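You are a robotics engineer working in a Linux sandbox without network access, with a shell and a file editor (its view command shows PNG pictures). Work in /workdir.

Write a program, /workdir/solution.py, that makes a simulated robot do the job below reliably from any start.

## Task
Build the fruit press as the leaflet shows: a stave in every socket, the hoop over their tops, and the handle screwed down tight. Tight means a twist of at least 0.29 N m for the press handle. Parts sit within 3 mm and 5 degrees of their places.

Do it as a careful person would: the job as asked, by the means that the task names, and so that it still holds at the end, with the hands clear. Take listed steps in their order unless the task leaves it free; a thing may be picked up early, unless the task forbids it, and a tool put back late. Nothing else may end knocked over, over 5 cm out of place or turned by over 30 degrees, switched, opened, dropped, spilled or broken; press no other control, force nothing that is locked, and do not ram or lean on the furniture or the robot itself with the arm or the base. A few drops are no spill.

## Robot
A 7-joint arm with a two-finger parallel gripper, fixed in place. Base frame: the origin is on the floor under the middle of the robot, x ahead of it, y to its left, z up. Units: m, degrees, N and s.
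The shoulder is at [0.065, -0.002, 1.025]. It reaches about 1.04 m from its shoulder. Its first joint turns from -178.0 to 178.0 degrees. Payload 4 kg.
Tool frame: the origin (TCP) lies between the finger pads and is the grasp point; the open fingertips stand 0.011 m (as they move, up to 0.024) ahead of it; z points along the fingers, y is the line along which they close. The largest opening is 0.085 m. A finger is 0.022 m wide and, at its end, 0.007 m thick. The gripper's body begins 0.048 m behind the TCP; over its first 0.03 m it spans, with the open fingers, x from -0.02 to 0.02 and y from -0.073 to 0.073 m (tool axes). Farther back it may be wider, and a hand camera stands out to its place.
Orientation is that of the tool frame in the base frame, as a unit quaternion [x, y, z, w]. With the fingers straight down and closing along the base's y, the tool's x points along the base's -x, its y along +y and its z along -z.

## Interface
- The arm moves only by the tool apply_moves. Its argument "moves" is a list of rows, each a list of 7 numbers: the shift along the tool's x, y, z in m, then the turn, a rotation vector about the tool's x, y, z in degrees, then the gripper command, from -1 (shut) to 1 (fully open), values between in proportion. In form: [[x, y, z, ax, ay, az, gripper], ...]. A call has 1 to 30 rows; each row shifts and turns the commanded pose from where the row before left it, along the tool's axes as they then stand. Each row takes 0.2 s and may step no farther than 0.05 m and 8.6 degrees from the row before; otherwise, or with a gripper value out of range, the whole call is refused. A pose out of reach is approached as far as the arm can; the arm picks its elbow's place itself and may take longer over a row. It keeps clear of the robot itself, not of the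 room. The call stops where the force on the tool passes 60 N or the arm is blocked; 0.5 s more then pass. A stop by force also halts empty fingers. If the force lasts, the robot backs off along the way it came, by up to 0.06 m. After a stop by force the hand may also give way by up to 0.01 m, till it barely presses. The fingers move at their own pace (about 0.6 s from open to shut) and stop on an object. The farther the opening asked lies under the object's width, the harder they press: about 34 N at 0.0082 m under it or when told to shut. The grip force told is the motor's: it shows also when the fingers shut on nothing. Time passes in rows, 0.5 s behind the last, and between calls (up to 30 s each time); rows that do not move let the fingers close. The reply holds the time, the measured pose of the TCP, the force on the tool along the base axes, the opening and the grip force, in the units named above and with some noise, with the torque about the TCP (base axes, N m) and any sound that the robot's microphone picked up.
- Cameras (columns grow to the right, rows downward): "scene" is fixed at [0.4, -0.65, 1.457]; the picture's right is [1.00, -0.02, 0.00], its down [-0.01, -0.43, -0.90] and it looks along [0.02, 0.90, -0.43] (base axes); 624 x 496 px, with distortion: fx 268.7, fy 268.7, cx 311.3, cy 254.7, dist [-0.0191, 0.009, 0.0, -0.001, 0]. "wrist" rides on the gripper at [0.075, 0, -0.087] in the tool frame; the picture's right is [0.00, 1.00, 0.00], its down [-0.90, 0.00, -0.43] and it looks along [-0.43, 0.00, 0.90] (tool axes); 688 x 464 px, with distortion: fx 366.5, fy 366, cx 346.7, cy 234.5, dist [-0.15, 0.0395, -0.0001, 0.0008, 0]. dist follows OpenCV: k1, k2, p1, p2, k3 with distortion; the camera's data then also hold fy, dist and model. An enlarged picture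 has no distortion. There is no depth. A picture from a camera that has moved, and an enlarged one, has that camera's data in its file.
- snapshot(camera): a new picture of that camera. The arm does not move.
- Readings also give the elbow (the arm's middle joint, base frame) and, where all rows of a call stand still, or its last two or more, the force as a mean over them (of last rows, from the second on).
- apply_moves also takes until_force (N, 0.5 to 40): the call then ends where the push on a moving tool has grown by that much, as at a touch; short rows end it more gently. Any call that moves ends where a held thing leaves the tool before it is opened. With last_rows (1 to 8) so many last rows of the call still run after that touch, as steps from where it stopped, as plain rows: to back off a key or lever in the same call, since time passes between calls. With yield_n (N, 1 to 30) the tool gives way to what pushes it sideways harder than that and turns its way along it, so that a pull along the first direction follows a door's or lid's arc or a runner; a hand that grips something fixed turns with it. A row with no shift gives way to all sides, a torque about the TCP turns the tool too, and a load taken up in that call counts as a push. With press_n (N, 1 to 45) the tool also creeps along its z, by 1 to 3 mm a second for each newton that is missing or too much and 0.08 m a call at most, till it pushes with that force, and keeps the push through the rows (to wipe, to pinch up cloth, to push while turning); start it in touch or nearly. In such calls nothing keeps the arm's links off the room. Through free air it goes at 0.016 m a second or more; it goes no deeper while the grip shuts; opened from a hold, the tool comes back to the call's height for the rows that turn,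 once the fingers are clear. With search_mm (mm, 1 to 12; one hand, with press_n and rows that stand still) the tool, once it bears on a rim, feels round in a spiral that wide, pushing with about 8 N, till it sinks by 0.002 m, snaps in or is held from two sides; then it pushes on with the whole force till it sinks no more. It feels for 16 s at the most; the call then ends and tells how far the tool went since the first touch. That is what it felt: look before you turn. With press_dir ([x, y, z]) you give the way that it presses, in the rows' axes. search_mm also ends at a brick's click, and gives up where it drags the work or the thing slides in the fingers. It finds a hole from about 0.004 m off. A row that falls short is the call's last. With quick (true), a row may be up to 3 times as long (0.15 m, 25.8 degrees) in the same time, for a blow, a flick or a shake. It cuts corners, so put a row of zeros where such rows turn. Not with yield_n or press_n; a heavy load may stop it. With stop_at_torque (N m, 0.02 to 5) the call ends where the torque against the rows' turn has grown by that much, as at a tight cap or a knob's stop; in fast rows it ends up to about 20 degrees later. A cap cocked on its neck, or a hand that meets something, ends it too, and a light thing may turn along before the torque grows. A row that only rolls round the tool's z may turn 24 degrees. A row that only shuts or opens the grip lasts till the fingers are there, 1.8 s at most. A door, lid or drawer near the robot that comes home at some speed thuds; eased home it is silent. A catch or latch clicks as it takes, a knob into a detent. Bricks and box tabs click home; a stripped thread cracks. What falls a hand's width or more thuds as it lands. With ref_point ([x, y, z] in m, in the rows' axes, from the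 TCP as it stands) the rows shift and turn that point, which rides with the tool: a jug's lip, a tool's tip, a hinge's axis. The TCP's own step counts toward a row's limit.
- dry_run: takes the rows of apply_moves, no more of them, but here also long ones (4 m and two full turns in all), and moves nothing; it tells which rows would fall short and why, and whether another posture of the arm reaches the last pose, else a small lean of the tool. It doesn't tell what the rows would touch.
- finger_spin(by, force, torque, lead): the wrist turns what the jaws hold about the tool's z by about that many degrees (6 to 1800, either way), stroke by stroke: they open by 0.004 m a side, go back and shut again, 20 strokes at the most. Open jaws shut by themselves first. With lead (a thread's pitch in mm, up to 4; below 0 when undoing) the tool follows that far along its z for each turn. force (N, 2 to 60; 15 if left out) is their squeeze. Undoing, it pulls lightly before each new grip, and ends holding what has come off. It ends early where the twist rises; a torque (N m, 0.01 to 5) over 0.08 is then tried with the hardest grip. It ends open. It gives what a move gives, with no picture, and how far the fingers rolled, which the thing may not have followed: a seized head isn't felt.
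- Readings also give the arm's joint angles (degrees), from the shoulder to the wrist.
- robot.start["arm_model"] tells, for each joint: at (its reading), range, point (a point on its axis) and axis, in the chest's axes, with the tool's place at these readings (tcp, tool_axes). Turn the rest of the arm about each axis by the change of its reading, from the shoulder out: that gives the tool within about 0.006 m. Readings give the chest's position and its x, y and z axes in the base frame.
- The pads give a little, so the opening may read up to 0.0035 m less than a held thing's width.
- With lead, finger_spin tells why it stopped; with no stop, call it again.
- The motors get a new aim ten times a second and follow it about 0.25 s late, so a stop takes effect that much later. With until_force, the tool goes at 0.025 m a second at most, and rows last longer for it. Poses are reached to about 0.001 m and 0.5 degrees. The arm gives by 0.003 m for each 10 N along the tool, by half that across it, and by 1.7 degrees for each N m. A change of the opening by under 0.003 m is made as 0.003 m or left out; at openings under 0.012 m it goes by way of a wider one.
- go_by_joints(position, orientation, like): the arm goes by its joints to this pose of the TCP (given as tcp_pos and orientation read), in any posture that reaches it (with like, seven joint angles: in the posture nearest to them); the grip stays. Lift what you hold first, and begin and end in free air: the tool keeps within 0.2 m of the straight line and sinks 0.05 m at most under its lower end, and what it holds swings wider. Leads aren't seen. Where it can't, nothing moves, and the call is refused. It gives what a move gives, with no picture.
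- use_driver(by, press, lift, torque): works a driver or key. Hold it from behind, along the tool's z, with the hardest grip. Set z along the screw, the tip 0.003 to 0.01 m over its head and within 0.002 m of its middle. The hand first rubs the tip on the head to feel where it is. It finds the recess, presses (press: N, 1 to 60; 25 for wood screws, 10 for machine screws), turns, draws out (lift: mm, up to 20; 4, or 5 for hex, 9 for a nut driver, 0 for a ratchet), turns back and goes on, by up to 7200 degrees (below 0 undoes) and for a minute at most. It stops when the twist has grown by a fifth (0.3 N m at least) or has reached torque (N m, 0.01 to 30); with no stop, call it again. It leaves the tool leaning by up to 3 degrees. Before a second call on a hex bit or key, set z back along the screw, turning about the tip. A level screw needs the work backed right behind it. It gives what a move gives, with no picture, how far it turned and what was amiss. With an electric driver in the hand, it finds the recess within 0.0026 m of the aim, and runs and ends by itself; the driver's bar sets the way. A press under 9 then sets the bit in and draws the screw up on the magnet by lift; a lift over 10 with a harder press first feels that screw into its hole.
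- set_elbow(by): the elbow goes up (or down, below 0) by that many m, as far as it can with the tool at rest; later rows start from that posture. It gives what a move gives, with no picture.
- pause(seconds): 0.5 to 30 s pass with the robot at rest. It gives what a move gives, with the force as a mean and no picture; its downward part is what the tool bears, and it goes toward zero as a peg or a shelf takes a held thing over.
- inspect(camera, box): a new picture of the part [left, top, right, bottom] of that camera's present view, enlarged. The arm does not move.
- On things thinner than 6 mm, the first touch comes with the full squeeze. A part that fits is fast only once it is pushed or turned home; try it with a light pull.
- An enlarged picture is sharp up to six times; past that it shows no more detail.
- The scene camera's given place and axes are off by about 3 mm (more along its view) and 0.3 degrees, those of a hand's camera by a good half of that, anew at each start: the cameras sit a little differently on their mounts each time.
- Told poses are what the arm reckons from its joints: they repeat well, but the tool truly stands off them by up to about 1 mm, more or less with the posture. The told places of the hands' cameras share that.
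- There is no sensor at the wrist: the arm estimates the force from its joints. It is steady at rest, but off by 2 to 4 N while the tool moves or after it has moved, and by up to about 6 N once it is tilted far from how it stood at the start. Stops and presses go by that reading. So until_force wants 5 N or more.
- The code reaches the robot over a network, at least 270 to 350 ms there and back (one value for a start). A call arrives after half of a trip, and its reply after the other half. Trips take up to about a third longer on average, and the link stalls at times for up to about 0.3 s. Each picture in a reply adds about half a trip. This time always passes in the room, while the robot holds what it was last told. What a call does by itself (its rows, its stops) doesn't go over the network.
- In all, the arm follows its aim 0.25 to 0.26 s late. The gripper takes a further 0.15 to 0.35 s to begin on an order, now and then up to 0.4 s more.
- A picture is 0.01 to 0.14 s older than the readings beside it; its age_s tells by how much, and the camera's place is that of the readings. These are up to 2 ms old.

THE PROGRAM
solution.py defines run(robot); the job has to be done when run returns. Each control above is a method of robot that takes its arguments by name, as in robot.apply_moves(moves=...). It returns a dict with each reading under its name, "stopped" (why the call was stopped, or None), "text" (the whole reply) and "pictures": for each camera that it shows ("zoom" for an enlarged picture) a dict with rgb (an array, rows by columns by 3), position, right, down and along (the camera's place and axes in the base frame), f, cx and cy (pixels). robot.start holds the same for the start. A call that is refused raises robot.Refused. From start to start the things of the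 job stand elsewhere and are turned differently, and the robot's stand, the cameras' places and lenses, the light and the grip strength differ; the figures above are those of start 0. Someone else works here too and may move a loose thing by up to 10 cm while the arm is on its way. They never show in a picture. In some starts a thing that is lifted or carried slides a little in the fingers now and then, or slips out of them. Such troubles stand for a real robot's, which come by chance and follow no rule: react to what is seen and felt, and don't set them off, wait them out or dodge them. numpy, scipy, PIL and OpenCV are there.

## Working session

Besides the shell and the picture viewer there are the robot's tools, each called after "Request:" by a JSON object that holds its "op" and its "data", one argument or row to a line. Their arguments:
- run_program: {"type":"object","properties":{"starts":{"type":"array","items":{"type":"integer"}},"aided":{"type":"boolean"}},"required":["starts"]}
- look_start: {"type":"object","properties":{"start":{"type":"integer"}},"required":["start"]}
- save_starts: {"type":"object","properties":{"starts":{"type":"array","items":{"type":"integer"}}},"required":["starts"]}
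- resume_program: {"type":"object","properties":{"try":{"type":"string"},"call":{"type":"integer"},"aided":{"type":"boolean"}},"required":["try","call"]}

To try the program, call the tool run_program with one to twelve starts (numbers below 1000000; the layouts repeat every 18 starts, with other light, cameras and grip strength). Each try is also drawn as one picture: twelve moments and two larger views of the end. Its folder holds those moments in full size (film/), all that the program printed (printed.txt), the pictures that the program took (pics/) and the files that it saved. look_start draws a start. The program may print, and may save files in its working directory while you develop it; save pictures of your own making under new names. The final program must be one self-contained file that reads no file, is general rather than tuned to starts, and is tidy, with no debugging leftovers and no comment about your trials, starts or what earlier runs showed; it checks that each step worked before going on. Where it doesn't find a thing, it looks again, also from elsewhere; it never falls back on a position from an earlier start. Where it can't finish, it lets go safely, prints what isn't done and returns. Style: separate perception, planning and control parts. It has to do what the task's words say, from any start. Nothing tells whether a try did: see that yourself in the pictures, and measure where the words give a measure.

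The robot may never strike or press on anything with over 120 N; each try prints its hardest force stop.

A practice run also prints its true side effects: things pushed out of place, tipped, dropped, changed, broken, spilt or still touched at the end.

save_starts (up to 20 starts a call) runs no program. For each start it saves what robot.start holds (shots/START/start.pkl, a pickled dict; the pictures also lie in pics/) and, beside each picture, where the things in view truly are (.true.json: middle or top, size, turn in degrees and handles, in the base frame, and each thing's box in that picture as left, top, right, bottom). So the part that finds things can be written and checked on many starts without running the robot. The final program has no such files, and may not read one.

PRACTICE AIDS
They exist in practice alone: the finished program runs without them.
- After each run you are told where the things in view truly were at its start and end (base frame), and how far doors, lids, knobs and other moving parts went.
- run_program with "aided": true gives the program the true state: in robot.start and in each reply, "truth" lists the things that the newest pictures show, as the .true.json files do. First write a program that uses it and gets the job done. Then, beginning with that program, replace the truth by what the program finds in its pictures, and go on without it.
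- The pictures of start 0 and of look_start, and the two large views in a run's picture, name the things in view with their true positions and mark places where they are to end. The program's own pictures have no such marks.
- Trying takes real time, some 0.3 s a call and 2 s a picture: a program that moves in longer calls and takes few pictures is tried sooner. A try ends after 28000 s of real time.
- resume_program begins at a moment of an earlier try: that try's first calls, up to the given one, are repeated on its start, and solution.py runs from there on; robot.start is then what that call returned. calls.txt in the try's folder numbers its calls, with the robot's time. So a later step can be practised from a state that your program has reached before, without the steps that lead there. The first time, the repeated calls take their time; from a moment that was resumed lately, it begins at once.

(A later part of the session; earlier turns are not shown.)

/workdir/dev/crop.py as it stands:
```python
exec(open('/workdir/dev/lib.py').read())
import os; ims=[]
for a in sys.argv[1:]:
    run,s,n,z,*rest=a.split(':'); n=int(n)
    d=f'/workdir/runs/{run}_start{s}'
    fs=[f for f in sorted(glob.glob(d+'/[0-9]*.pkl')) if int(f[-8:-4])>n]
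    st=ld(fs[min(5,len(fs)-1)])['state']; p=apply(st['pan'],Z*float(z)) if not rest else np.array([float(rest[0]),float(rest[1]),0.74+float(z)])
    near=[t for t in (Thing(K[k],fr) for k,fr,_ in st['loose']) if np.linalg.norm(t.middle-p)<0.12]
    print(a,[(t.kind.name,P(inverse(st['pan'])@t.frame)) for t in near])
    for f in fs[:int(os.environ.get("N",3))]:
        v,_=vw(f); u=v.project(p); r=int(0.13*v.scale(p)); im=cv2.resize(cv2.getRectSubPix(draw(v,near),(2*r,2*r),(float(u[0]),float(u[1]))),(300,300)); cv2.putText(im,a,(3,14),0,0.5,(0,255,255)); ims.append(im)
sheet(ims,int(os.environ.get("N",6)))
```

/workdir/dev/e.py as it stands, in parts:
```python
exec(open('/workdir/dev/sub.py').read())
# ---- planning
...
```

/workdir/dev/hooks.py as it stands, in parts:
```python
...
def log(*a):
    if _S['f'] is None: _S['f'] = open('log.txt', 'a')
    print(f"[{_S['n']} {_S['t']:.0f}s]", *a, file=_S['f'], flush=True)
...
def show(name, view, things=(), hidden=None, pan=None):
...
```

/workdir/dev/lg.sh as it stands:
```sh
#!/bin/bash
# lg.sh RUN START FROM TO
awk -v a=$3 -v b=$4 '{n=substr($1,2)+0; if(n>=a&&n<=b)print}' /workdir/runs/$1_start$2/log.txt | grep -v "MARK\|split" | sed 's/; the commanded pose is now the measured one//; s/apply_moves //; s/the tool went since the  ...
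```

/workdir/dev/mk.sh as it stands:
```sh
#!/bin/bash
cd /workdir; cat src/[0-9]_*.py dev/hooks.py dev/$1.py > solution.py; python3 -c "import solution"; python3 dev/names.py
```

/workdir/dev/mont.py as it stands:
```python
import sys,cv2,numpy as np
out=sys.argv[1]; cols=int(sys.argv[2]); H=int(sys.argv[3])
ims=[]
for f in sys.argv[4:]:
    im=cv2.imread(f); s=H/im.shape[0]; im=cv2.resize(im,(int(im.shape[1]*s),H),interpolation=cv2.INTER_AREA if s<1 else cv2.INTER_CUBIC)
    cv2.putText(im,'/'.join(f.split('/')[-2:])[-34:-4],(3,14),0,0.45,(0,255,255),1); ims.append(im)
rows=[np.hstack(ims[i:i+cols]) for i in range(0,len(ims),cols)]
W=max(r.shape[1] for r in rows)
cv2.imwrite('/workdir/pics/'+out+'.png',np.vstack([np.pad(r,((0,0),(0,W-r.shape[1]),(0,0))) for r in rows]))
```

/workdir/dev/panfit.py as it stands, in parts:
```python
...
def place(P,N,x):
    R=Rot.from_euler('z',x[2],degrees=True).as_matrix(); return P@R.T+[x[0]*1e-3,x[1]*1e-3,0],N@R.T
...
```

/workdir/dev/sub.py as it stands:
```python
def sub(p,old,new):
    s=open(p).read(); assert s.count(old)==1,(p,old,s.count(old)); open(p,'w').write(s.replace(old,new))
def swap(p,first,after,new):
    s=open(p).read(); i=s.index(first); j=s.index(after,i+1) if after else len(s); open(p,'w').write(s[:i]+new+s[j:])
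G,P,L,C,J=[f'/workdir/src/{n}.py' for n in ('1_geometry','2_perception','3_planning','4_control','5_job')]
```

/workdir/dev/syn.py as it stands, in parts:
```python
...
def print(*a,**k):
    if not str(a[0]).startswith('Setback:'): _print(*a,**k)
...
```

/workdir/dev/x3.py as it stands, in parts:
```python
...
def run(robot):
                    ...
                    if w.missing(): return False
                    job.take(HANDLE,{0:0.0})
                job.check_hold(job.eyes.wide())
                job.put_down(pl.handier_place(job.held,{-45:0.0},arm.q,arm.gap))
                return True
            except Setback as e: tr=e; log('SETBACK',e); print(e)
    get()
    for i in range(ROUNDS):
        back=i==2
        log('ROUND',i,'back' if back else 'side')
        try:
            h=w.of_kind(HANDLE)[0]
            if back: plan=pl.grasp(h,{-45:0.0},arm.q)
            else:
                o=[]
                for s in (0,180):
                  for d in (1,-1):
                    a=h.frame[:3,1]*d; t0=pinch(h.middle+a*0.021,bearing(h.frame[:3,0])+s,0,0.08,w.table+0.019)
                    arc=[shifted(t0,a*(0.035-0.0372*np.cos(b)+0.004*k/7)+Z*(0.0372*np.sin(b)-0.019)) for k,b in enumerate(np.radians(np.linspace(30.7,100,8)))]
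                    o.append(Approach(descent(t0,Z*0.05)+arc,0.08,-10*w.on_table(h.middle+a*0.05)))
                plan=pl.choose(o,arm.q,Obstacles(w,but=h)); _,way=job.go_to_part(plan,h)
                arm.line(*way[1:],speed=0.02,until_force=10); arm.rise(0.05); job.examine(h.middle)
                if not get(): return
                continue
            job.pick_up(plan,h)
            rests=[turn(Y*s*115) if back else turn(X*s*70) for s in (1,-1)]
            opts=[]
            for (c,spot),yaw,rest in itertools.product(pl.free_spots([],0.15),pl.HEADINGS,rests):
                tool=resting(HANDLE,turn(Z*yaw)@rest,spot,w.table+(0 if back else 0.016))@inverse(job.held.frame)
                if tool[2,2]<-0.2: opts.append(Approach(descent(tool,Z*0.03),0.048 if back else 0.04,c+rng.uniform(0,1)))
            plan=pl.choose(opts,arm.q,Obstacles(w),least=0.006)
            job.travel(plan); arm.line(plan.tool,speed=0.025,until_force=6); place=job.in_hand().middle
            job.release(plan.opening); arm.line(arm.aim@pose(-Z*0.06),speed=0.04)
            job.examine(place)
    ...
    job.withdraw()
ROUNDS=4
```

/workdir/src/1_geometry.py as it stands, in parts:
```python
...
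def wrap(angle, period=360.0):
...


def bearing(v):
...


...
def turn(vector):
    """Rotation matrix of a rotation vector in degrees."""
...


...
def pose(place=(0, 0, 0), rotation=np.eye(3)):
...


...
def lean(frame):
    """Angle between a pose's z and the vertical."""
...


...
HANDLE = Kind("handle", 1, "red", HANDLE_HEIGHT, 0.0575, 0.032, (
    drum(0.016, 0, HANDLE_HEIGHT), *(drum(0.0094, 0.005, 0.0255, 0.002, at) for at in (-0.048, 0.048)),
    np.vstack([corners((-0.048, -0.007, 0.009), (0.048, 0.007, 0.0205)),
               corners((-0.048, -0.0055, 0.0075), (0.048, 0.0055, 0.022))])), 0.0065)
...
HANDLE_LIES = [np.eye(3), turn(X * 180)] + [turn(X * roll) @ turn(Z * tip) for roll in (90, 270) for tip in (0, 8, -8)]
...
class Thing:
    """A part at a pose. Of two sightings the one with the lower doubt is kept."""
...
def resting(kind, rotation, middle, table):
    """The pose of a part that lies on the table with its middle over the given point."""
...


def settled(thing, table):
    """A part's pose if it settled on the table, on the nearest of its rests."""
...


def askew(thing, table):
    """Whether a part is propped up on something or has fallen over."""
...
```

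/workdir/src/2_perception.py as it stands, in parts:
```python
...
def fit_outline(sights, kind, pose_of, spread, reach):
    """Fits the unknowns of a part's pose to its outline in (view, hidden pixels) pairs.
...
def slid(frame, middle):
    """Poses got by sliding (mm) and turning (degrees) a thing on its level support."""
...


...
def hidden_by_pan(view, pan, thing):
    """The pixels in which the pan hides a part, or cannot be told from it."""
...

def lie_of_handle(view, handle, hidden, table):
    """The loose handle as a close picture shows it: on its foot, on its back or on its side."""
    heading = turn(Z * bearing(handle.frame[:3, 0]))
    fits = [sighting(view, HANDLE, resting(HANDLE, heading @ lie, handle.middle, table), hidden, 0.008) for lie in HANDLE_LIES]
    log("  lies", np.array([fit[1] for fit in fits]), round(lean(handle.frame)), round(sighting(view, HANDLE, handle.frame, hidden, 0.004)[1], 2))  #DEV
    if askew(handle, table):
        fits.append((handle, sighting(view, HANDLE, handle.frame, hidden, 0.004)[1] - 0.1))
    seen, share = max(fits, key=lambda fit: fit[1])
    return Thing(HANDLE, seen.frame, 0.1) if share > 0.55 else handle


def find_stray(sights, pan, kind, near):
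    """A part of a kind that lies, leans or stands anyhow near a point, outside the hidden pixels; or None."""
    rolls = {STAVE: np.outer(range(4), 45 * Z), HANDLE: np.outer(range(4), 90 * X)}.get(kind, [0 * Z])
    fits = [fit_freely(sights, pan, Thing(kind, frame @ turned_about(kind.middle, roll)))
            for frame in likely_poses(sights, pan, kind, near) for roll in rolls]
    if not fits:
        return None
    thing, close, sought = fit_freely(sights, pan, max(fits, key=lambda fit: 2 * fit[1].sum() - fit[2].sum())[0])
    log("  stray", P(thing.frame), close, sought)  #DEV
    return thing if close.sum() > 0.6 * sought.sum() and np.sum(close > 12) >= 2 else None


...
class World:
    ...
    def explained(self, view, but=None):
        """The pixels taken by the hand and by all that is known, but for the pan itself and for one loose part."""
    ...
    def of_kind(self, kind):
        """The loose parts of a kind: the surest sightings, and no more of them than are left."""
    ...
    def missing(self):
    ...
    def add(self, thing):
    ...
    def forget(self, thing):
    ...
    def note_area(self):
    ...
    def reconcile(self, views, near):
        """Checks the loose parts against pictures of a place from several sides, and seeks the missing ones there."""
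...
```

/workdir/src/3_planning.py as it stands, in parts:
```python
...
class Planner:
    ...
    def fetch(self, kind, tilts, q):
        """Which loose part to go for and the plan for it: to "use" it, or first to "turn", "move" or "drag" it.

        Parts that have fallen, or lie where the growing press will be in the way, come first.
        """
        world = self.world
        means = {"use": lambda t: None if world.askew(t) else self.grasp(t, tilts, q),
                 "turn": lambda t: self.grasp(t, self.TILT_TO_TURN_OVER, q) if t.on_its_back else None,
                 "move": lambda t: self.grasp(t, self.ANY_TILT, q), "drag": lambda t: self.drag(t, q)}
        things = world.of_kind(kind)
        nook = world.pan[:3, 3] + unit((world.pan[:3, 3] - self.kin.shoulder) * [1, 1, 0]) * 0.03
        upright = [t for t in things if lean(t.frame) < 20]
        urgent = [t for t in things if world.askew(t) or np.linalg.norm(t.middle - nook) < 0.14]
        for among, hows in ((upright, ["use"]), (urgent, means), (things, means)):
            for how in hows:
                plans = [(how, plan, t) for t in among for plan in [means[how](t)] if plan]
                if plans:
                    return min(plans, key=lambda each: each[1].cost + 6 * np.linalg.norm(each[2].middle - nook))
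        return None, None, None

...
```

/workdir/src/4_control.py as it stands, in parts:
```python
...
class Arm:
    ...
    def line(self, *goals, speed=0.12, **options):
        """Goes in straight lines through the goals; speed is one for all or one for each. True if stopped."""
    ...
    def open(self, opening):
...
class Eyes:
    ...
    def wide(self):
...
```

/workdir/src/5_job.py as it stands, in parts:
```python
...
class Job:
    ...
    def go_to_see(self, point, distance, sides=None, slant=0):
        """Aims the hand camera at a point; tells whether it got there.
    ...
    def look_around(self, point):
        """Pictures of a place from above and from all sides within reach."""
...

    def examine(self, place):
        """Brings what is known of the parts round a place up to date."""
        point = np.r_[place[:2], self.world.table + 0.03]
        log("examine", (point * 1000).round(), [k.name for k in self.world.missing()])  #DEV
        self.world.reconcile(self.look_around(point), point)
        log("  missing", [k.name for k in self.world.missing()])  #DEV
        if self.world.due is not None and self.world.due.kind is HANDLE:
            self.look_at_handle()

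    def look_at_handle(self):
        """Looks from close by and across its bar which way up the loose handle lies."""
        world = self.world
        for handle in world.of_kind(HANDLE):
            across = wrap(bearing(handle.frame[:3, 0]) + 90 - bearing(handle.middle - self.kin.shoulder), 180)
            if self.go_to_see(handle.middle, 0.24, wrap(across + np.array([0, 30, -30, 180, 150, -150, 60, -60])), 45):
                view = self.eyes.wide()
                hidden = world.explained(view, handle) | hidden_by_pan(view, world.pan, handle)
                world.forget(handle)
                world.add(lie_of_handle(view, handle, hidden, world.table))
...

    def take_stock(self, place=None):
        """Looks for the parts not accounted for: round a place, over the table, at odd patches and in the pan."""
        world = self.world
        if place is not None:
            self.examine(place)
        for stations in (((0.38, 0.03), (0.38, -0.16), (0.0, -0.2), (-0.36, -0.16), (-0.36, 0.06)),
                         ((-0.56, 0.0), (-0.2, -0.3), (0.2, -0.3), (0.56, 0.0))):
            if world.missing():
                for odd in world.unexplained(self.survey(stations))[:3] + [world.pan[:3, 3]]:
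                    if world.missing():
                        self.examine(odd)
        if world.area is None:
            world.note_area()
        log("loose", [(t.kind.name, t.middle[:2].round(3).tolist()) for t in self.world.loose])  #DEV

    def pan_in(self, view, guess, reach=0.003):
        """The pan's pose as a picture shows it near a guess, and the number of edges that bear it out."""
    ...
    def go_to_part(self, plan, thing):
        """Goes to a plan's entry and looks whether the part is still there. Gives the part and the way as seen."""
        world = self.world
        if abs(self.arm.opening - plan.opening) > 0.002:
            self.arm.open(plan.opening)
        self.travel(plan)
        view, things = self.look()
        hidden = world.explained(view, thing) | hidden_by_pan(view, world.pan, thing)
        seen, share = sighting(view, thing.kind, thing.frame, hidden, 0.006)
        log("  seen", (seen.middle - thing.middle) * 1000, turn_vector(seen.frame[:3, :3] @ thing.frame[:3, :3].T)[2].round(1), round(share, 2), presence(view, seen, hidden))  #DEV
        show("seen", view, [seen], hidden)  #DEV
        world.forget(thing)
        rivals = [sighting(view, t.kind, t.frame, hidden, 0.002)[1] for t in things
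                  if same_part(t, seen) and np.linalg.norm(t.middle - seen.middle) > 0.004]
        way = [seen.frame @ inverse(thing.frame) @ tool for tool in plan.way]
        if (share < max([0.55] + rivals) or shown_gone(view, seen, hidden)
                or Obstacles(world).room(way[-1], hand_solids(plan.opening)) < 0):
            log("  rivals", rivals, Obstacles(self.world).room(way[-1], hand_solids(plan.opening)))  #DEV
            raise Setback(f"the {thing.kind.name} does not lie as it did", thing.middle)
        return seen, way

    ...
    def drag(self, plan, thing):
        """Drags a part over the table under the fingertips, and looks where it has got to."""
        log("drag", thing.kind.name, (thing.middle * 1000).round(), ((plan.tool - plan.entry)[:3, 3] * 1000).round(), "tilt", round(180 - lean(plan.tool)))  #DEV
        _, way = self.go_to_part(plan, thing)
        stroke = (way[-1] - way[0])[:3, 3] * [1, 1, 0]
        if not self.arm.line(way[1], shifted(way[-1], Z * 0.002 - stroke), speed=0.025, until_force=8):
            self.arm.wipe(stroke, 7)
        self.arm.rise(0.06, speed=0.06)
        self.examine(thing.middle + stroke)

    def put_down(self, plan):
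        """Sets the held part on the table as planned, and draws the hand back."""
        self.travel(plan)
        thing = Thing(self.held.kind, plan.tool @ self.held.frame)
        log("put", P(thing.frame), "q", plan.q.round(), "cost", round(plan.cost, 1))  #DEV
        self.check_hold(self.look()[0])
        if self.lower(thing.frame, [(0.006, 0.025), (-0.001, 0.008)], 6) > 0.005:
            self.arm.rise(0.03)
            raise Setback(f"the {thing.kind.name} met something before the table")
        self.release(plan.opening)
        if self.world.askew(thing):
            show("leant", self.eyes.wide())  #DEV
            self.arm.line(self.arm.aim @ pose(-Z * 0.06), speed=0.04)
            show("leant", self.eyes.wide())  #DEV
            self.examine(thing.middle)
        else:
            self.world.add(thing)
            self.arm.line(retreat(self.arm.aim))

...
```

```bash
cd /workdir; cat > dev/ed.py <<'E'
exec(open('/workdir/dev/sub.py').read())
swap(P,"def lie_of_handle(","def find_stray(",'''def lie_of_handle(sights, pan, handle):
    """The loose handle on its foot, its back or its side, as the pictures show it; one that is propped up stays so."""
    sights = [(view, hidden | hidden_by_pan(view, pan, handle)) for view, hidden in sights]
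    heading = turn(Z * bearing(handle.frame[:3, 0]))
    frames = [resting(HANDLE, heading @ lie, handle.middle, pan[2, 3] + 0.0005) for lie in HANDLE_LIES] + [handle.frame]
    *flat, known = [fit_outline(sights, HANDLE, slid(frame, handle.middle), (10,) * 3, 0.006) for frame in frames]
    frame, close, _ = max(flat, key=lambda fit: fit[1].sum() / max(fit[2].sum(), 1))
    log("  lies", np.array([fit[1].sum() / max(fit[2].sum(), 1) for fit in flat + [known]]), round(lean(handle.frame)))  #DEV
    return Thing(HANDLE, frame, 0.1) if close.sum() > max(0.85 * known[1].sum(), 100) else handle


''')
swap(J,"        self.world.reconcile(self.look_around(point), point)\n","    def take_stock",'''        views = self.look_around(point)
        world.reconcile(views, point)
        log("  missing", [k.name for k in self.world.missing()])  #DEV
        for handle in world.of_kind(HANDLE):
            if world.due is not None and world.due.kind is HANDLE:
                self.study_handle(handle, views if np.linalg.norm(handle.middle - point) < 0.1 else None)

    def study_handle(self, handle, views):
        """Makes out which way up the loose handle lies, from pictures all round it and a close one across its bar."""
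        world = self.world
        views = views or self.look_around(handle.middle)
        across = wrap(bearing(handle.frame[:3, 0]) + 90 - bearing(handle.middle - self.kin.shoulder), 180)
        if self.go_to_see(handle.middle, 0.24, wrap(across + np.array([0, 30, -30, 180, 150, -150, 60, -60])), 45):
            views.append(self.eyes.wide())
        world.forget(handle)
        world.add(lie_of_handle([(view, world.explained(view)) for view in views], world.pan, handle))
        show("lie", views[-1], world.of_kind(HANDLE))  #DEV

''')
sub(J,"""        point = np.r_[place[:2], self.world.table + 0.03]
""","""        world = self.world
        point = np.r_[place[:2], world.table + 0.03]
""")
sub(J,"if (share < max([0.55] + rivals) or","if (share < max([0.45 if world.askew(thing) else 0.55] + rivals) or")
s=open('/workdir/dev/x3.py').read()
s=s.replace("back=i==2","back=True").replace("turn(Y*s*115) if back","turn(X*rng.choice([-9,9]))@turn(Y*s*112) if back").replace("ROUNDS=4","ROUNDS=4")
open('/workdir/dev/x3.py','w').write(s)
E
python3 dev/ed.py; bash dev/mk.sh x3
```

```text
(no output)
```

Request:
{"op": "run_program", "data": {
  "starts": [0,7]
}}

```text
start 0: the program ran to its end; ended at 772 s after 322 calls; force stops 0; side effects: none; picture: runs/044_start0/film.png
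truly, at the start (base frame, m): fruit press pan middle [0.612, 0.333, 0.843], turned 48.0 degrees; pressing plate middle [0.769, 0.22, 0.755], turned -46.0 degrees; pressing block middle [0.586, 0.124, 0.758], turned 15.0 degrees; pressing block middle [0.646, 0.038, 0.758], turned 32.0 degrees; pressing block middle [0.684, 0.168, 0.758], turned 115.0 degrees; thrust collar middle [0.378, 0.278, 0.746], turned -49.0 degrees; oak stave middle [0.418, 0.396, 0.746], turned -48.0 degrees; oak stave middle [0.331, 0.376, 0.746], turned -43.0 degrees; oak stave middle [0.282, 0.477, 0.746], turned -50.0 degrees; oak stave middle [0.216, 0.479, 0.746], turned -41.0 degrees; oak stave middle [0.214, 0.55, 0.746], turned -39.0 degrees; oak stave middle [0.168, 0.69, 0.746], turned -57.0 degrees; oak stave middle [0.507, 0.541, 0.746], turned -27.0 degrees; oak stave middle [0.422, 0.556, 0.746], turned -48.0 degrees; oak stave middle [0.399, 0.606, 0.746], turned -49.0 degrees; oak stave middle [0.352, 0.62, 0.746], turned -44.0 degrees
truly, at the end (base frame, m): fruit press pan middle [0.612, 0.333, 0.843], turned 48.0 degrees; pressing plate middle [0.769, 0.22, 0.755], turned -46.0 degrees; pressing block middle [0.586, 0.124, 0.758], turned 15.0 degrees; pressing block middle [0.646, 0.038, 0.758], turned 32.0 degrees; pressing block middle [0.684, 0.168, 0.758], turned 115.0 degrees; thrust collar middle [0.378, 0.278, 0.746], turned -49.0 degrees; oak stave middle [0.418, 0.396, 0.746], turned -48.0 degrees; oak stave middle [0.331, 0.376, 0.746], turned -43.0 degrees; oak stave middle [0.282, 0.477, 0.746], turned -50.0 degrees; oak stave middle [0.216, 0.479, 0.746], turned -41.0 degrees; oak stave middle [0.214, 0.55, 0.746], turned -39.0 degrees; oak stave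 middle [0.168, 0.69, 0.746], turned -57.0 degrees; oak stave middle [0.507, 0.541, 0.746], turned -27.0 degrees; oak stave middle [0.422, 0.556, 0.746], turned -48.0 degrees; oak stave middle [0.399, 0.606, 0.746], turned -49.0 degrees; oak stave middle [0.352, 0.62, 0.746], turned -44.0 degrees

start 7: the program ran to its end; ended at 875 s after 346 calls; force stops 0; side effects: none; picture: runs/044_start7/film.png
truly, at the start (base frame, m): fruit press pan middle [0.637, -0.049, 0.843], turned -89.0 degrees; pressing plate middle [0.603, -0.302, 0.755], turned -52.0 degrees; pressing block middle [0.436, -0.431, 0.758], turned -41.0 degrees; pressing block middle [0.444, -0.348, 0.758], turned -69.0 degrees; pressing block middle [0.407, -0.151, 0.758], turned 110.0 degrees; thrust collar middle [0.555, -0.194, 0.746], turned 170.0 degrees; oak stave middle [0.47, 0.092, 0.746], turned -98.0 degrees; oak stave middle [0.464, 0.146, 0.746], turned -87.0 degrees; oak stave middle [0.466, 0.191, 0.746], turned -87.0 degrees; oak stave middle [0.453, 0.234, 0.746], turned -92.0 degrees; oak stave middle [0.467, 0.283, 0.746], turned -96.0 degrees; oak stave middle [0.495, 0.348, 0.746], turned -98.0 degrees; oak stave middle [0.678, 0.082, 0.746], turned -91.0 degrees; oak stave middle [0.679, 0.132, 0.746], turned -92.0 degrees; oak stave middle [0.632, 0.191, 0.746], turned -101.0 degrees; oak stave middle [0.614, 0.247, 0.746], turned -94.0 degrees
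truly, at the end (base frame, m): fruit press pan middle [0.637, -0.049, 0.843], turned -89.0 degrees; pressing plate middle [0.603, -0.302, 0.755], turned -52.0 degrees; pressing block middle [0.436, -0.431, 0.758], turned -41.0 degrees; pressing block middle [0.444, -0.348, 0.758], turned -69.0 degrees; pressing block middle [0.407, -0.151, 0.758], turned 110.0 degrees; thrust collar middle [0.555, -0.194, 0.746], turned 170.0 degrees; oak stave middle [0.459, 0.116, 0.746], turned -89.0 degrees; oak stave middle [0.464, 0.146, 0.746], turned -87.0 degrees; oak stave middle [0.466, 0.191, 0.746], turned -87.0 degrees; oak stave middle [0.453, 0.234, 0.746], turned -92.0 degrees; oak stave middle [0.467, 0.283, 0.746], turned -96.0 degrees; oak stave middle [0.495, 0.348, 0.746], turned -98.0 degrees; oak stave middle [0.678, 0.082, 0.746], turned -91.0 degrees; oak stave middle [0.679, 0.132, 0.746], turned -92.0 degrees; oak stave middle [0.632, 0.191, 0.746], turned -101.0 degrees; oak stave middle [0.614, 0.247, 0.746], turned -94.0 degrees
a part slipped out of the fingers
```

```bash
cd /workdir; for s in 0 7; do echo == $s; sed -n '/ROUND 0/,$p' runs/044_start$s/log.txt | grep -E "ROUND|lies|put.*lean [1-9]|SETB|HARN|thud|missing \['|drag" | head -34 | cut -c1-110; done; cd runs; python3 ../dev/mont.py m 6 150 044_start*/*leant.jpg
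```

```text
== 0
[44 72s] ROUND 0 back
[69 148s]   lies [0.58 0.85 0.41 0.43 0.41 0.33 0.39 0.38 0.57] 0
[79 181s] put [465.8 203.6 789.8] yaw 120.0 lean 65.0 q [  61.   64.    0.   87.   54.   86. -156.] cost 3.2
[97 220s]   lies [0.79 0.56 0.48 0.41 0.39 0.4  0.33 0.39 0.79] 0
[111 245s] ROUND 1 back
[136 314s]   lies [0.58 0.8  0.42 0.42 0.44 0.34 0.35 0.39 0.57] 0
[146 341s] put [465.8 203.6 789.8] yaw -60.0 lean 65.0 q [  61.   64.    0.   87.   54.   86. -156.] cost 3.4
[165 389s]   lies [0.77 0.53 0.48 0.37 0.35 0.44 0.33 0.35 0.67] 0
[180 419s] ROUND 2 back
[206 487s]   lies [0.57 0.85 0.41 0.42 0.41 0.35 0.39 0.38 0.58] 0
[216 522s] put [465.8 203.6 789.8] yaw 120.0 lean 65.0 q [  61.   64.    0.   87.   54.   86. -156.] cost 3.2
[234 562s]   lies [0.8  0.53 0.43 0.4  0.35 0.41 0.33 0.36 0.81] 0
[248 587s] ROUND 3 back
[274 659s]   lies [0.51 0.79 0.42 0.47 0.47 0.38 0.4  0.39 0.66] 8
[284 687s] put [465.8 203.6 789.8] yaw -60.0 lean 65.0 q [  61.   64.    0.   87.   54.   86. -156.] cost 3.3
[303 740s]   lies [0.8  0.52 0.55 0.39 0.39 0.46 0.35 0.37 0.72] 0
== 7
[44 79s] ROUND 0 back
[53 98s] HARNESS a part slipped out of the fingers
[69 146s]   lies [0.42 0.44 0.5  0.37 0.35 0.72 0.51 0.54 0.6 ] 65
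[79 168s] put [ 468.6 -251.8  749.7] yaw -45.0 lean 38.0 q [-64.  51.   0. 107. -67.  58.  71.] cost 2.1
[100 228s]   lies [0.84 0.46 0.55 0.35 0.35 0.5  0.32 0.32 0.84] 0
[107 248s] SETBACK a part slipped out of the fingers
[123 290s]   lies [0.87 0.55 0.58 0.42 0.4  0.53 0.4  0.39 0.8 ] 0
[137 320s] ROUND 1 back
[165 410s]   lies [0.52 0.51 0.85 0.48 0.52 0.63 0.41 0.28 0.66] 63
[175 435s] put [ 475.7 -239.5  749.7] yaw -15.0 lean 38.0 q [  1.  53.   0.  99.  58.  64. -60.] cost 2.4
[196 494s]   lies [0.84 0.52 0.5  0.33 0.33 0.6  0.38 0.39 0.82] 0
[210 523s] ROUND 2 back
[234 602s]   lies [0.39 0.5  0.63 0.53 0.78 0.49 0.57 0.43 0.61] 87
[244 623s] put [413.8   0.8 749.7] yaw -0.0 lean 38.0 q [ 40.  49.   0. 116.  52.  61. -82.] cost 2.1
[262 678s]   lies [0.91 0.46 0.58 0.35 0.36 0.57 0.34 0.36 0.9 ] 0
[276 708s] ROUND 3 back
[300 770s]   lies [0.58 0.77 0.43 0.48 0.45 0.35 0.41 0.41 0.61] 5
[310 801s] put [476.6  33.9 789.5] yaw 75.0 lean 65.0 q [  33.   69.    0.   72.   40.  100. -155.] cost 3.0
[328 844s]   lies [0.77 0.43 0.44 0.34 0.31 0.43 0.26 0.33 0.63] 5
```

View /workdir/pics/m.png

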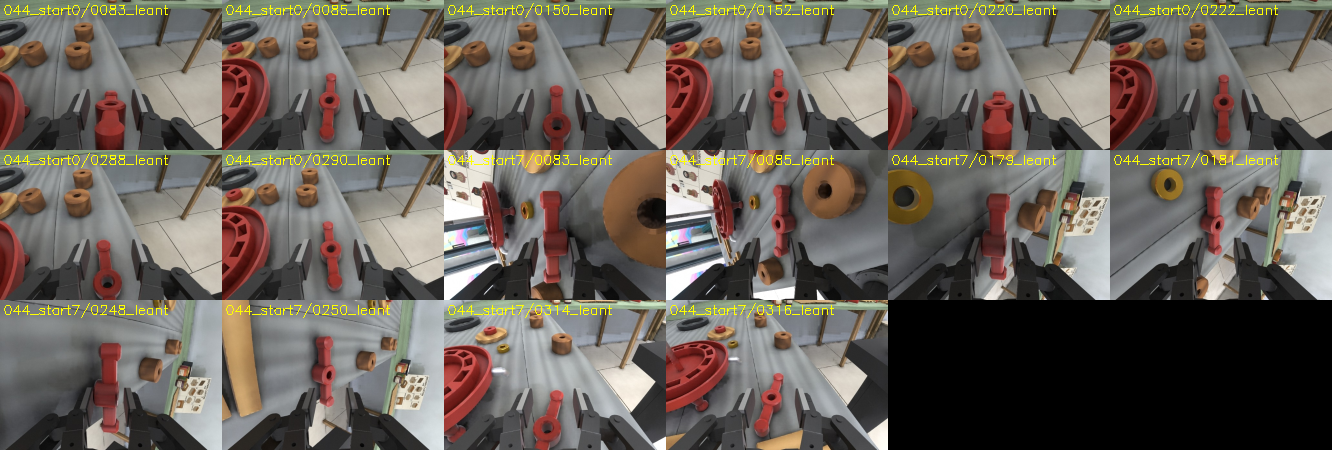

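```bash
cd /workdir; cat > dev/ed.py <<'E'
exec(open('/workdir/dev/sub.py').read())
swap(J,"    def examine(self, place):","    def take_stock",'''    def examine(self, place):
        """Brings what is known of the parts round a place up to date."""
        point = np.r_[place[:2], self.world.table + 0.03]
        log("examine", (point * 1000).round(), [k.name for k in self.world.missing()])  #DEV
        self.world.reconcile(self.look_around(point), point)
        log("  missing", [k.name for k in self.world.missing()])  #DEV

    def study_handle(self, handle):
        """Makes out which way up the loose handle lies, from pictures all round it and a close one across its bar."""
        world, views = self.world, self.look_around(handle.middle)
        across = wrap(bearing(handle.frame[:3, 0]) + 90 - bearing(handle.middle - self.kin.shoulder), 180)
        if self.go_to_see(handle.middle, 0.24, wrap(across + np.array([0, 30, -30, 180, 150, -150, 60, -60])), 45):
            views.append(self.eyes.wide())
        world.forget(handle)
        world.add(lie_of_handle([(view, world.explained(view)) for view in views], world.pan, handle))
        show("lie", views[-1], world.of_kind(HANDLE))  #DEV

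''')
sub(J,"""            world.note_area()
""","""            world.note_area()
        if world.due is not None and world.due.kind is HANDLE and world.of_kind(HANDLE):
            self.study_handle(world.of_kind(HANDLE)[0])
""")
sub(J,"self.examine(thing.middle + stroke)","self.take_stock(thing.middle + stroke)")
sub(J,"""            show("leant", self.eyes.wide())  #DEV
            self.arm.line(self.arm.aim @ pose(-Z * 0.06), speed=0.04)
            show("leant", self.eyes.wide())  #DEV
            self.examine(thing.middle)""","""            self.arm.line(self.arm.aim @ pose(-Z * 0.06), speed=0.04)
            self.take_stock(thing.middle)""")
sub(J,"Sets the held part on the table as planned, and draws the hand back.","Sets the held part on the table as planned and draws the hand back; looks how a leaning part has settled.")
E
python3 dev/ed.py; for x in "1047:collar is not" "1023:did not go into" "1038:met something" "1071:no pose within"; do echo "== $x"; grep -B7 -A1 "SETBACK.*${x#*:}" runs/038_start${x%%:*}/log.txt | grep -v MARK | cut -c1-140; done
```

```text
== 1047:collar is not
[517 1091s] bring collar q [  1.  40.   0.  58.  -0.  82. -89.] cost 2.1
[518 1091s]   hold [-1.09  0.35  0.43] [-0.01  0.45  0.  ] 0.93
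[518 1091s]   pan [ 0.1  -0.08 -0.  ] 0.0 1.0 30
[518 1091s]   wood 15362 0.94
[519 1097s]   down [ 0.1 -0.  -0.6] yaw 0.3 lean 0.2 [-0.5  0.9  5.5]
[522 1101s]     seat [ 0.01  0.1  -0.04  0.01 -0.01 -0.  ] 49
[522 1101s]   confirm 0.39
[522 1101s] SETBACK the collar is not seen in its place
== 1023:did not go into
[146 320s]   down [ 0.2  0.5 15.8] yaw 0.1 lean 0.1 [-0.6 -1.3  0.3]
[148 325s]    ! apply_moves stopped in row 10: touch
[148 325s]   down [ 0.6  0.4 15.2] yaw 0.1 lean 0.1 [ 0.1 -0.2 -1.1]
[150 329s]    ! apply_moves stopped in row 10: touch
[150 329s]   down [ 0.4  0.5 14.8] yaw 0.1 lean 0.2 [-1.1 -0.3 -0.4]
[152 332s]    ! apply_moves stopped in row 9: touch
[152 332s]   down [ 0.4  0.5 15. ] yaw 0.1 lean 0.1 [-0.4  1.3 -0.2]
[154 335s] SETBACK the stave did not go into its socket
--
[160 346s]   down [ 0.9 -0.9 14.6] yaw 0.1 lean 0.3 [-1.1  0.3  0.2]
[162 350s]    ! apply_moves stopped in row 9: touch
[162 350s]   down [ 1.3 -0.2 14.6] yaw 0.1 lean 0.3 [-0.5  1.6 -0.5]
[164 354s]    ! apply_moves stopped in row 9: touch
[164 354s]   down [ 1.1 -0.5 14.3] yaw 0.1 lean 0.3 [-1.3  1.3 -0.2]
[166 358s]    ! apply_moves stopped in row 10: touch
[166 358s]   down [ 1.2 -0.8 14.4] yaw 0.1 lean 0.1 [-0.2  0.6  0.9]
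[168 360s] SETBACK the stave did not go into its socket
== 1038:met something
[130 285s] take stave [427. 557. 747.] tilt 45 q [ 68.  45.   0. 114. -44. -28.  21.] cost 3.5
[134 296s]   seen [-0.53  0.04  0.  ] -0.0 0.99 0.9860442733397498
[139 307s]   split [ 72.2  24.2   1.  133.8 -50.5 -27.8  23.6] [ 40.02  13.09   0.   121.79  -5.51  16.43 -78.39]
[142 320s] put [631.6 311.3 740.7] yaw -30.0 lean 0.0 q [ 13.  39.   0. 102. -83.  31. -61.] cost 1.8
[143 320s]   hold [-0.96  0.15  0.44] [-0.09 -0.06  0.07] 0.99
[144 322s]    ! apply_moves stopped in row 5: touch
[144 322s]   down [ 0.   0.2 12.4] yaw 0.1 lean 0.2 [-0.5  2.6 -1. ]
[145 323s] SETBACK the stave met something before the table
== 1071:no pose within
[631 1437s] examine [639. 205. 770.] ['collar']
[641 1462s]   hunt collar 38 [3.38 3.37 3.37 3.37 3.36] [665. 206. 754.]
[641 1462s]   stray [660.7 201.7 753. ] yaw 141.8 lean 85.1 [19 20 18 20] [25 24 25 27]
[641 1462s]   missing []
[641 1462s] loose [('handle', [0.338, 0.193]), ('collar', [0.665, 0.206])]
[641 1462s] take collar [665. 206. 754.] tilt 17 q [26. 69.  0. 30. 12. 93. 20.] cost 2.8
[644 1472s]   seen [-1.97 -2.19  0.  ] -3.3 0.88 0.9784128914563697
[648 1480s] SETBACK no pose within reach is clear
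```

```bash
cd /workdir; bash dev/lg.sh 038 1023 130 158 130 | grep -v "touch\|down"; bash dev/lg.sh 038 1023 169 215 130 | grep -v "touch\|MARK\|check\|loose" | head -24; bash dev/lg.sh 038 1038 145 152 130 | grep -v MARK; N=4 python3 dev/crop.py 038:1023:142:3 038:1023:156:3
```

```text
[131 292s] take stave [603. 398. 804.] tilt 0 q [ 36.  58.   0.  33.   0.  88. -21.] cost 0.5
[135 299s]   seen [-2.86 -0.32  0.  ] 0.5 1.0 0.9017384731670446
[141 311s] bring stave q [41. 40.  0. 67.  0. 73. 19.] cost 1.4
[142 311s]   hold [ 1.75 -0.99  2.55] [ 0.33  0.35 -0.18] 0.98
[142 311s]   pan [-0.14  1.22  0.  ] -0.07 0.94 244
[154 335s] SETBACK the stave did not go into its socket
[155 337s] bring stave q [41. 40.  0. 66.  0. 74. 19.] cost 0.4
[156 337s]   hold [-0.6  -0.18 -0.01] [ 0.15 -0.   -0.05] 0.85
[156 337s]   pan [-0.27  1.28  0.  ] -0.08 0.96 250
[171 369s] aside [633.  339.1 738.3] yaw 60.7 lean 0.2
[173 372s] examine [633. 339. 771.] ['stave']
[184 402s]   hunt stave 101 [2.81 2.76 2.73 2.71 2.7 ] [626. 329. 805.]
[184 402s]   stray [627.4 328.8 741.2] yaw 60.7 lean 0.0 [19 65 68 66] [27 65 69 66]
[184 402s]   missing []
[184 402s] take stave [627. 329. 804.] tilt 0 q [30. 55.  0. 42.  0. 84. 31.] cost 0.8
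[187 414s]   seen [0.76 1.26 0.  ] 0.4 1.0 0.8916572291430729
[193 425s] bring stave q [41. 40.  0. 67.  0. 73. 19.] cost 1.3
[194 425s]   hold [ 1.38 -0.86  0.78] [-0.01 -0.15 -0.15] 0.98
[194 425s]   pan [-0.12  1.13  0.  ] -0.07 0.94 244
[196 432s]   down [ 0.2 -0.7 -0.7] yaw -0.2 lean 0.2 [-1.4 -0.3  4.5]
[199 435s]     seat [-0.11  0.12  0.06 -0.43  0.43 -0.13] 91
[199 435s]   confirm 0.88
[199 435s] take stave [310. 587. 747.] tilt 45 q [ 78.  44.   0. 115. -45. -28.  20.] cost 1.1
[203 446s]   seen [1.3  0.98 0.  ] 0.2 0.91 0.9893298059964727
[210 468s] put [362.9 578.  741.2] yaw -60.0 lean 0.0 q [  78.   43.    0.  102.  -93.  -32. -124.] cost 1.9
[211 468s]   hold [ 0.09 -1.01  1.93] [-0.15 -0.05  0.3 ] 0.92
[212 471s]   down [ 0.1 -0.3 -1.8] yaw 0.2 lean 0.2 [-0.1  0.5  2.4]
[214 474s] take stave [363. 578. 804.] tilt 0 q [  62.   54.    0.   43.    0.   83. -122.] cost 1.0
[145 323s] SETBACK the stave met something before the table
[146 325s] put [631.6 311.3 740.7] yaw -30.0 lean 0.0 q [ 13.  39.   0. 102. -83.  31. -61.] cost 0.5
[147 325s]   hold [-0.42  0.05  0.27] [-0.    0.27  0.  ] 0.98
[148 328s]   down [-0.1  0.1 -0.3] yaw -0.3 lean 0.0 [-0.6  2.9  0.8]
[150 331s] take stave [632. 311. 803.] tilt 0 q [ 29.  54.   0.  44.  -0.  83. -59.] cost 0.8
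038:1023:142:3 []
038:1023:156:3 []
```

View /workdir/pics/m.png

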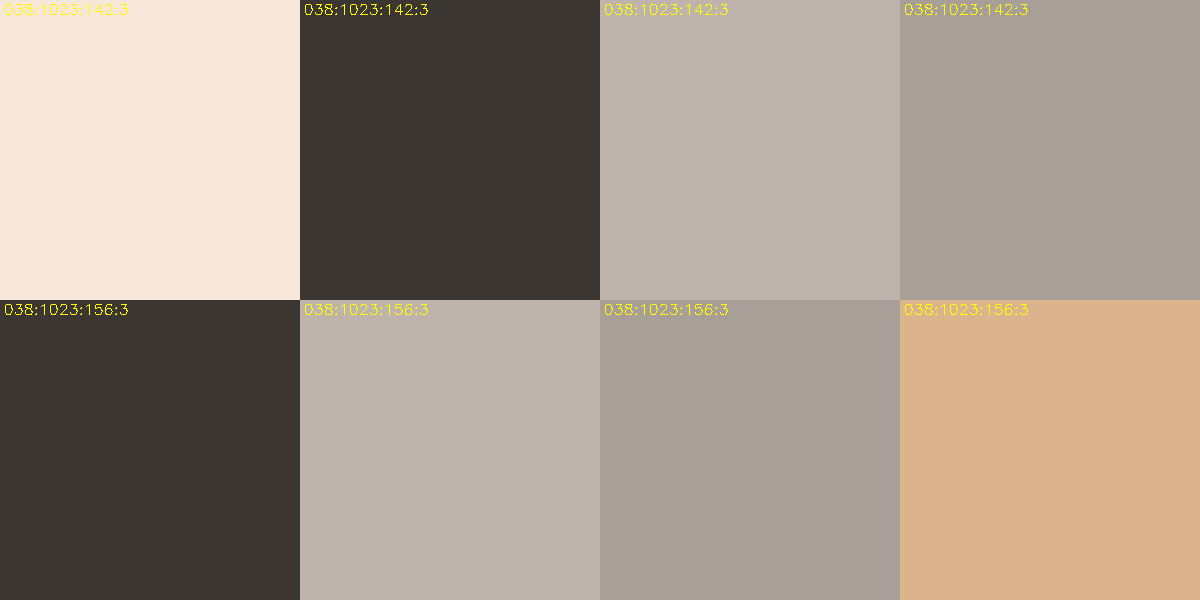

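```bash
cd /workdir; cat > dev/t.py <<'E'
import glob,re,collections
c=collections.Counter()
for d in sorted(glob.glob('runs/02[67]_start*')+glob.glob('runs/03[18]_start*')):
    L=open(d+'/log.txt').read().split('\n'); seq=None
    for l in L:
        if 'bring stave' in l: seq=[]; n=l.split()[0]
        elif seq is not None and ']   down' in l: seq.append(l.split('down')[1].split(']')[0]+']')
        elif seq is not None and ('confirm' in l or 'SETB' in l):
            c[len(seq)]+=1
            if len(seq)>1: print(d[5:],n,*seq)
            seq=None
print(c)
E
python3 dev/t.py; sed -n '143,147p' runs/038_start1023/trace.txt | cut -c1-200
```

```text
026_start37 [190  [ 0.1  0.6 15.4]  [ 0.4  0.2 15.6]  [ 0.3  1.2 15.6]  [ 0.5  0.6 15.8]  [-0.1  0.7 -2. ]
026_start37 [228  [-0.5  0.7 15.7]  [-1.3 -0.4 15.2]  [-0.  0. 17.]  [-0.  -0.  17.1]  [ 0.   0.6 -0.9]
026_start37 [387  [ 0.5 -0.3 16. ]  [ 0.8 -0.1 16. ]  [ 1.4 -0.1 16.2]  [ 1.3  0.2 16. ]  [ 0.1  0.4 -1.9]
026_start37 [425  [ 0.2  0.8 17.8]  [ 0.3  0.4 17.8]  [ 0.2  0.3 17.8]  [ 0.7  0.6 -0.2]
026_start40 [159  [ 0.4  0.2 16.3]  [ 0.1  0.2 -0.8]
026_start40 [251  [ 0.2  0.  14.7]  [ 0.2 -0.2 -1.6]
026_start40 [345  [-0.3  0.1 15. ]  [-0.3  0.8 16.8]  [-0.   1.3 -1. ]
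026_start40 [403  [ 0.2 -0.6 17.5]  [-0.5 -0.6 17.9]  [-0.1 -1.3 18. ]  [-0.2 -0.3  0. ]
026_start42 [260  [-0.8  0.4 16.1]  [-0.3  0.1 16.8]  [-0.6  0.2  0. ]
026_start42 [354  [-0.6  0.2 15.3]  [ 0.9  0.2 16.8]  [-0.1  0.3 -0.1]
026_start42 [388  [ 1.9 -0.7 14.6]  [ 0.5 -0.5 16.8]  [ 1.1 -0.3 -1.2]
026_start44 [251  [ 0.4  0.4 14. ]  [-0.3 -0.7 15.3]  [ 0.1  0.6 -2.4]
026_start44 [438  [ 0.8  0.1 16.7]  [ 1.   0.1 16.9]  [ 0.1 -0.1 16.9]  [ 1.1  0.2 -1.3]
026_start45 [159  [ 0.7 -0.  15.4]  [ 0.6 -0.2 17. ]  [ 0.5  0.2 -0.9]
026_start45 [253  [ 0.3  1.2 16.1]  [-0.1 -0.6 15.8]  [-0.2  0.8 -1.2]
026_start45 [287  [ 0.9 -0.2 15.1]  [ 0.7 -0.9 -0.7]
026_start46 [209  [ 0.9  0.6 17.7]  [ 0.9  0.3 18.2]  [0.2 0.9 0.2]
026_start46 [273  [ 0.2  0.8 15.5]  [ 0.1  0.7 16.3]  [-0.5  0.9 -1.4]
026_start46 [401  [-0.  -0.9 17.4]  [ 0.  -0.9 -0.1]
026_start50 [234  [ 0.1 -0.6 17.6]  [-0.5  0.1 17.4]  [ 0.3 -1.3 17.5]  [ 0.4 -0.6 -0.3]
026_start50 [271  [ 0.2  0.1 13.4]  [ 0.  -1.  13.5]  [ 0.7 -0.  15.7]  [ 0.7 -0.3 15.7]  [ 1.2 -0.2 -2.3]
026_start50 [403  [-0.4 -1.2 16.6]  [-0.4 -0.6 -0.6]
027_start20 [397  [-0.2  0.4 17.7]  [ 0.2 -0.2 17.8]  [-0.7 -0.4 18.1]  [-0.1 -0.9 17.6]  [-0.6 -0.8 17.6]
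031_start72 [219  [-0.5  0.9 15.1]  [-0.2 -0.7 15.7]  [-0.3  0.5 17.3]  [-0.4  0.1 16.9]  [ 0.8  0.6 -0.4]
031_start73 [206  [-0.8  0.5 16. ]  [-0.1 -0.1 16.9]  [-1.1  0.2 -0.4]
031_start73 [420  [ 1.4 -0.3 16.7]  [ 0.7 -0.3  0.3]
031_start78 [325  [ 0.  -0.2 14.5]  [-0.4 -0.5 -1.3]
031_start78 [387  [ 0.   0.7 13.9]  [ 0.1 -0.5 -1.8]
031_start78 [419  [-0.5  0.  17.6]  [ 0.4 -0.3 -0.2]
031_start79 [265  [-0.4  0.3 15.3]  [-0.5 -0.2 -0.4]
031_start84 [200  [-0.6  0.5 16.6]  [-0.2  0.8 17. ]  [ 0.   0.6 -0.9]
031_start84 [278  [-1.  -0.1 16.7]  [-0.9  0.5 18.1]  [-0.4  0.1  0.3]
031_start84 [312  [-0.5  0.2 13.2]  [-0.  -0.8 13.4]  [-0.3 -0.2 -3.2]
031_start84 [409  [-0.3 -0.5 16. ]  [ 0.  -0.6 17.3]  [ 0.4 -0.4 -0.2]
031_start84 [444  [-0.1  0.6 17.1]  [ 0.4  0.9 17.5]  [ 0.4  0.1 -0.5]
031_start89 [186  [-0.9  0.3 14.8]  [-0.7 -0.5 -1.3]
031_start89 [329  [ 0.4 -0.2 17.2]  [-0.2 -0.1 17.7]  [-0.4 -0.1 17.7]  [ 0.1  0.4 -0.2]
031_start89 [383  [ 0.6  1.3 14.7]  [-0.2 -0.6 -1.7]
038_start1023 [141  [ 0.4  0.4 15.3]  [ 0.2  0.5 15.8]  [ 0.6  0.4 15.2]  [ 0.4  0.5 14.8]  [ 0.4  0.5 15. ]
038_start1023 [155  [ 0.8 -1.  14.8]  [ 0.9 -0.9 14.6]  [ 1.3 -0.2 14.6]  [ 1.1 -0.5 14.3]  [ 1.2 -0.8 14.4]
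038_start1023 [223  [-1.5  0.2 17.4]  [-0.1  0.1 -0.6]
038_start1038 [159  [ 0.8  0.1 14.4]  [ 0.   0.6 15.8]  [ 1.1  0.3 -2. ]
038_start1038 [223  [-0.7 -0.5 16. ]  [ 0.1  0.9 18.1]  [-0.7  0.4  0.3]
038_start1038 [288  [ 0.3 -0.4 14.6]  [ 0.7 -0.7 16.4]  [ 0.2  0.9 -1.4]
038_start1038 [321  [-0.7  0.3 15.2]  [-0.3 -0.4 -0.9]
038_start1058 [224  [ 0.7 -0.2 17.2]  [ 0.6 -0.7 19.8]  [ 1.4 -0.6 18.7]  [ 0.5 -0.   1.9]
038_start1058 [405  [-0.6  0.7 13.5]  [-0.2  0.1 13.7]  [-0.4  0.5 15. ]  [-0.5 -0.1 14.9]  [ 0.4  0.4 -2.8]
038_start1069 [275  [ 1.1  0.3 17.6]  [ 0.8 -0.   1.1]
Counter({1: 443, 3: 18, 2: 15, 5: 9, 4: 6})
143 313.3 apply_moves {'moves': (5, [-1.3, -21.4, 0.0, 0.0, 0.0, 0.0], -1.0), 'until_force': 10} -> [0.4712, 0.3868, 0.9457] [-0.1, -0.3, -0.8] [0.12, -0.13, -0.05] 0.0122 22.5 [42.4, 39.1, -1.4, 68.8
144 316.3 apply_moves {'moves': (16, [0.8, -0.6, 33.4, -0.3, -0.4, 0.2], -1.0), 'until_force': 10} -> [0.471, 0.3881, 0.9315] [0.7, 0.0, 0.3] [0.08, 0.12, 0.06] 0.0122 22.6 [42.7, 40.1, -1.4, 69.5, 1.
145 317.7 apply_moves {'moves': (2, [0.0, 0.0, -6.0, 0.0, 0.0, 0.0], -1.0)} -> [0.471, 0.3881, 0.9383] [0.5, -0.5, -1.2] [0.2, 0.04, -0.37] 0.0122 23.5 [42.7, 39.8, -1.4, 68.9, 1.3, 71.6, 16.4]
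146 320.5 apply_moves {'moves': (15, [0.2, -1.9, 25.3, 0.0, 0.0, 0.0], -1.0), 'until_force': 10} -> [0.4693, 0.3889, 0.932] [-0.6, -1.3, 0.3] [0.06, 0.1, -0.07] 0.0122 22.6 [42.8, 40.0, -1.5, 69.6, 1.
147 321.8 apply_moves {'moves': (2, [0.0, 0.0, -6.0, 0.0, 0.0, 0.0], -1.0)} -> [0.4696, 0.3887, 0.9379] [-0.3, -0.9, -1.4] [0.18, -0.02, -0.12] 0.0122 23.1 [42.8, 39.7, -1.5, 69.1, 1.4, 71.5, 16.1]
```

```bash
cd /workdir && cat dev/fin.sh && bash dev/fin.sh && wc solution.py && grep -n -i "DEV\|trial\|start [0-9]\|run [0-9]" solution.py | head; awk 'length>120' solution.py | wc -l
```

```text
#!/bin/bash
cd /workdir; cat src/[0-9]_*.py | grep -v '#DEV$' > solution.py; python3 -c "import solution"; python3 dev/names.py all; wc solution.py
longest line 124
  2456  14679 121971 solution.py
  2456  14679 121971 solution.py
11
```

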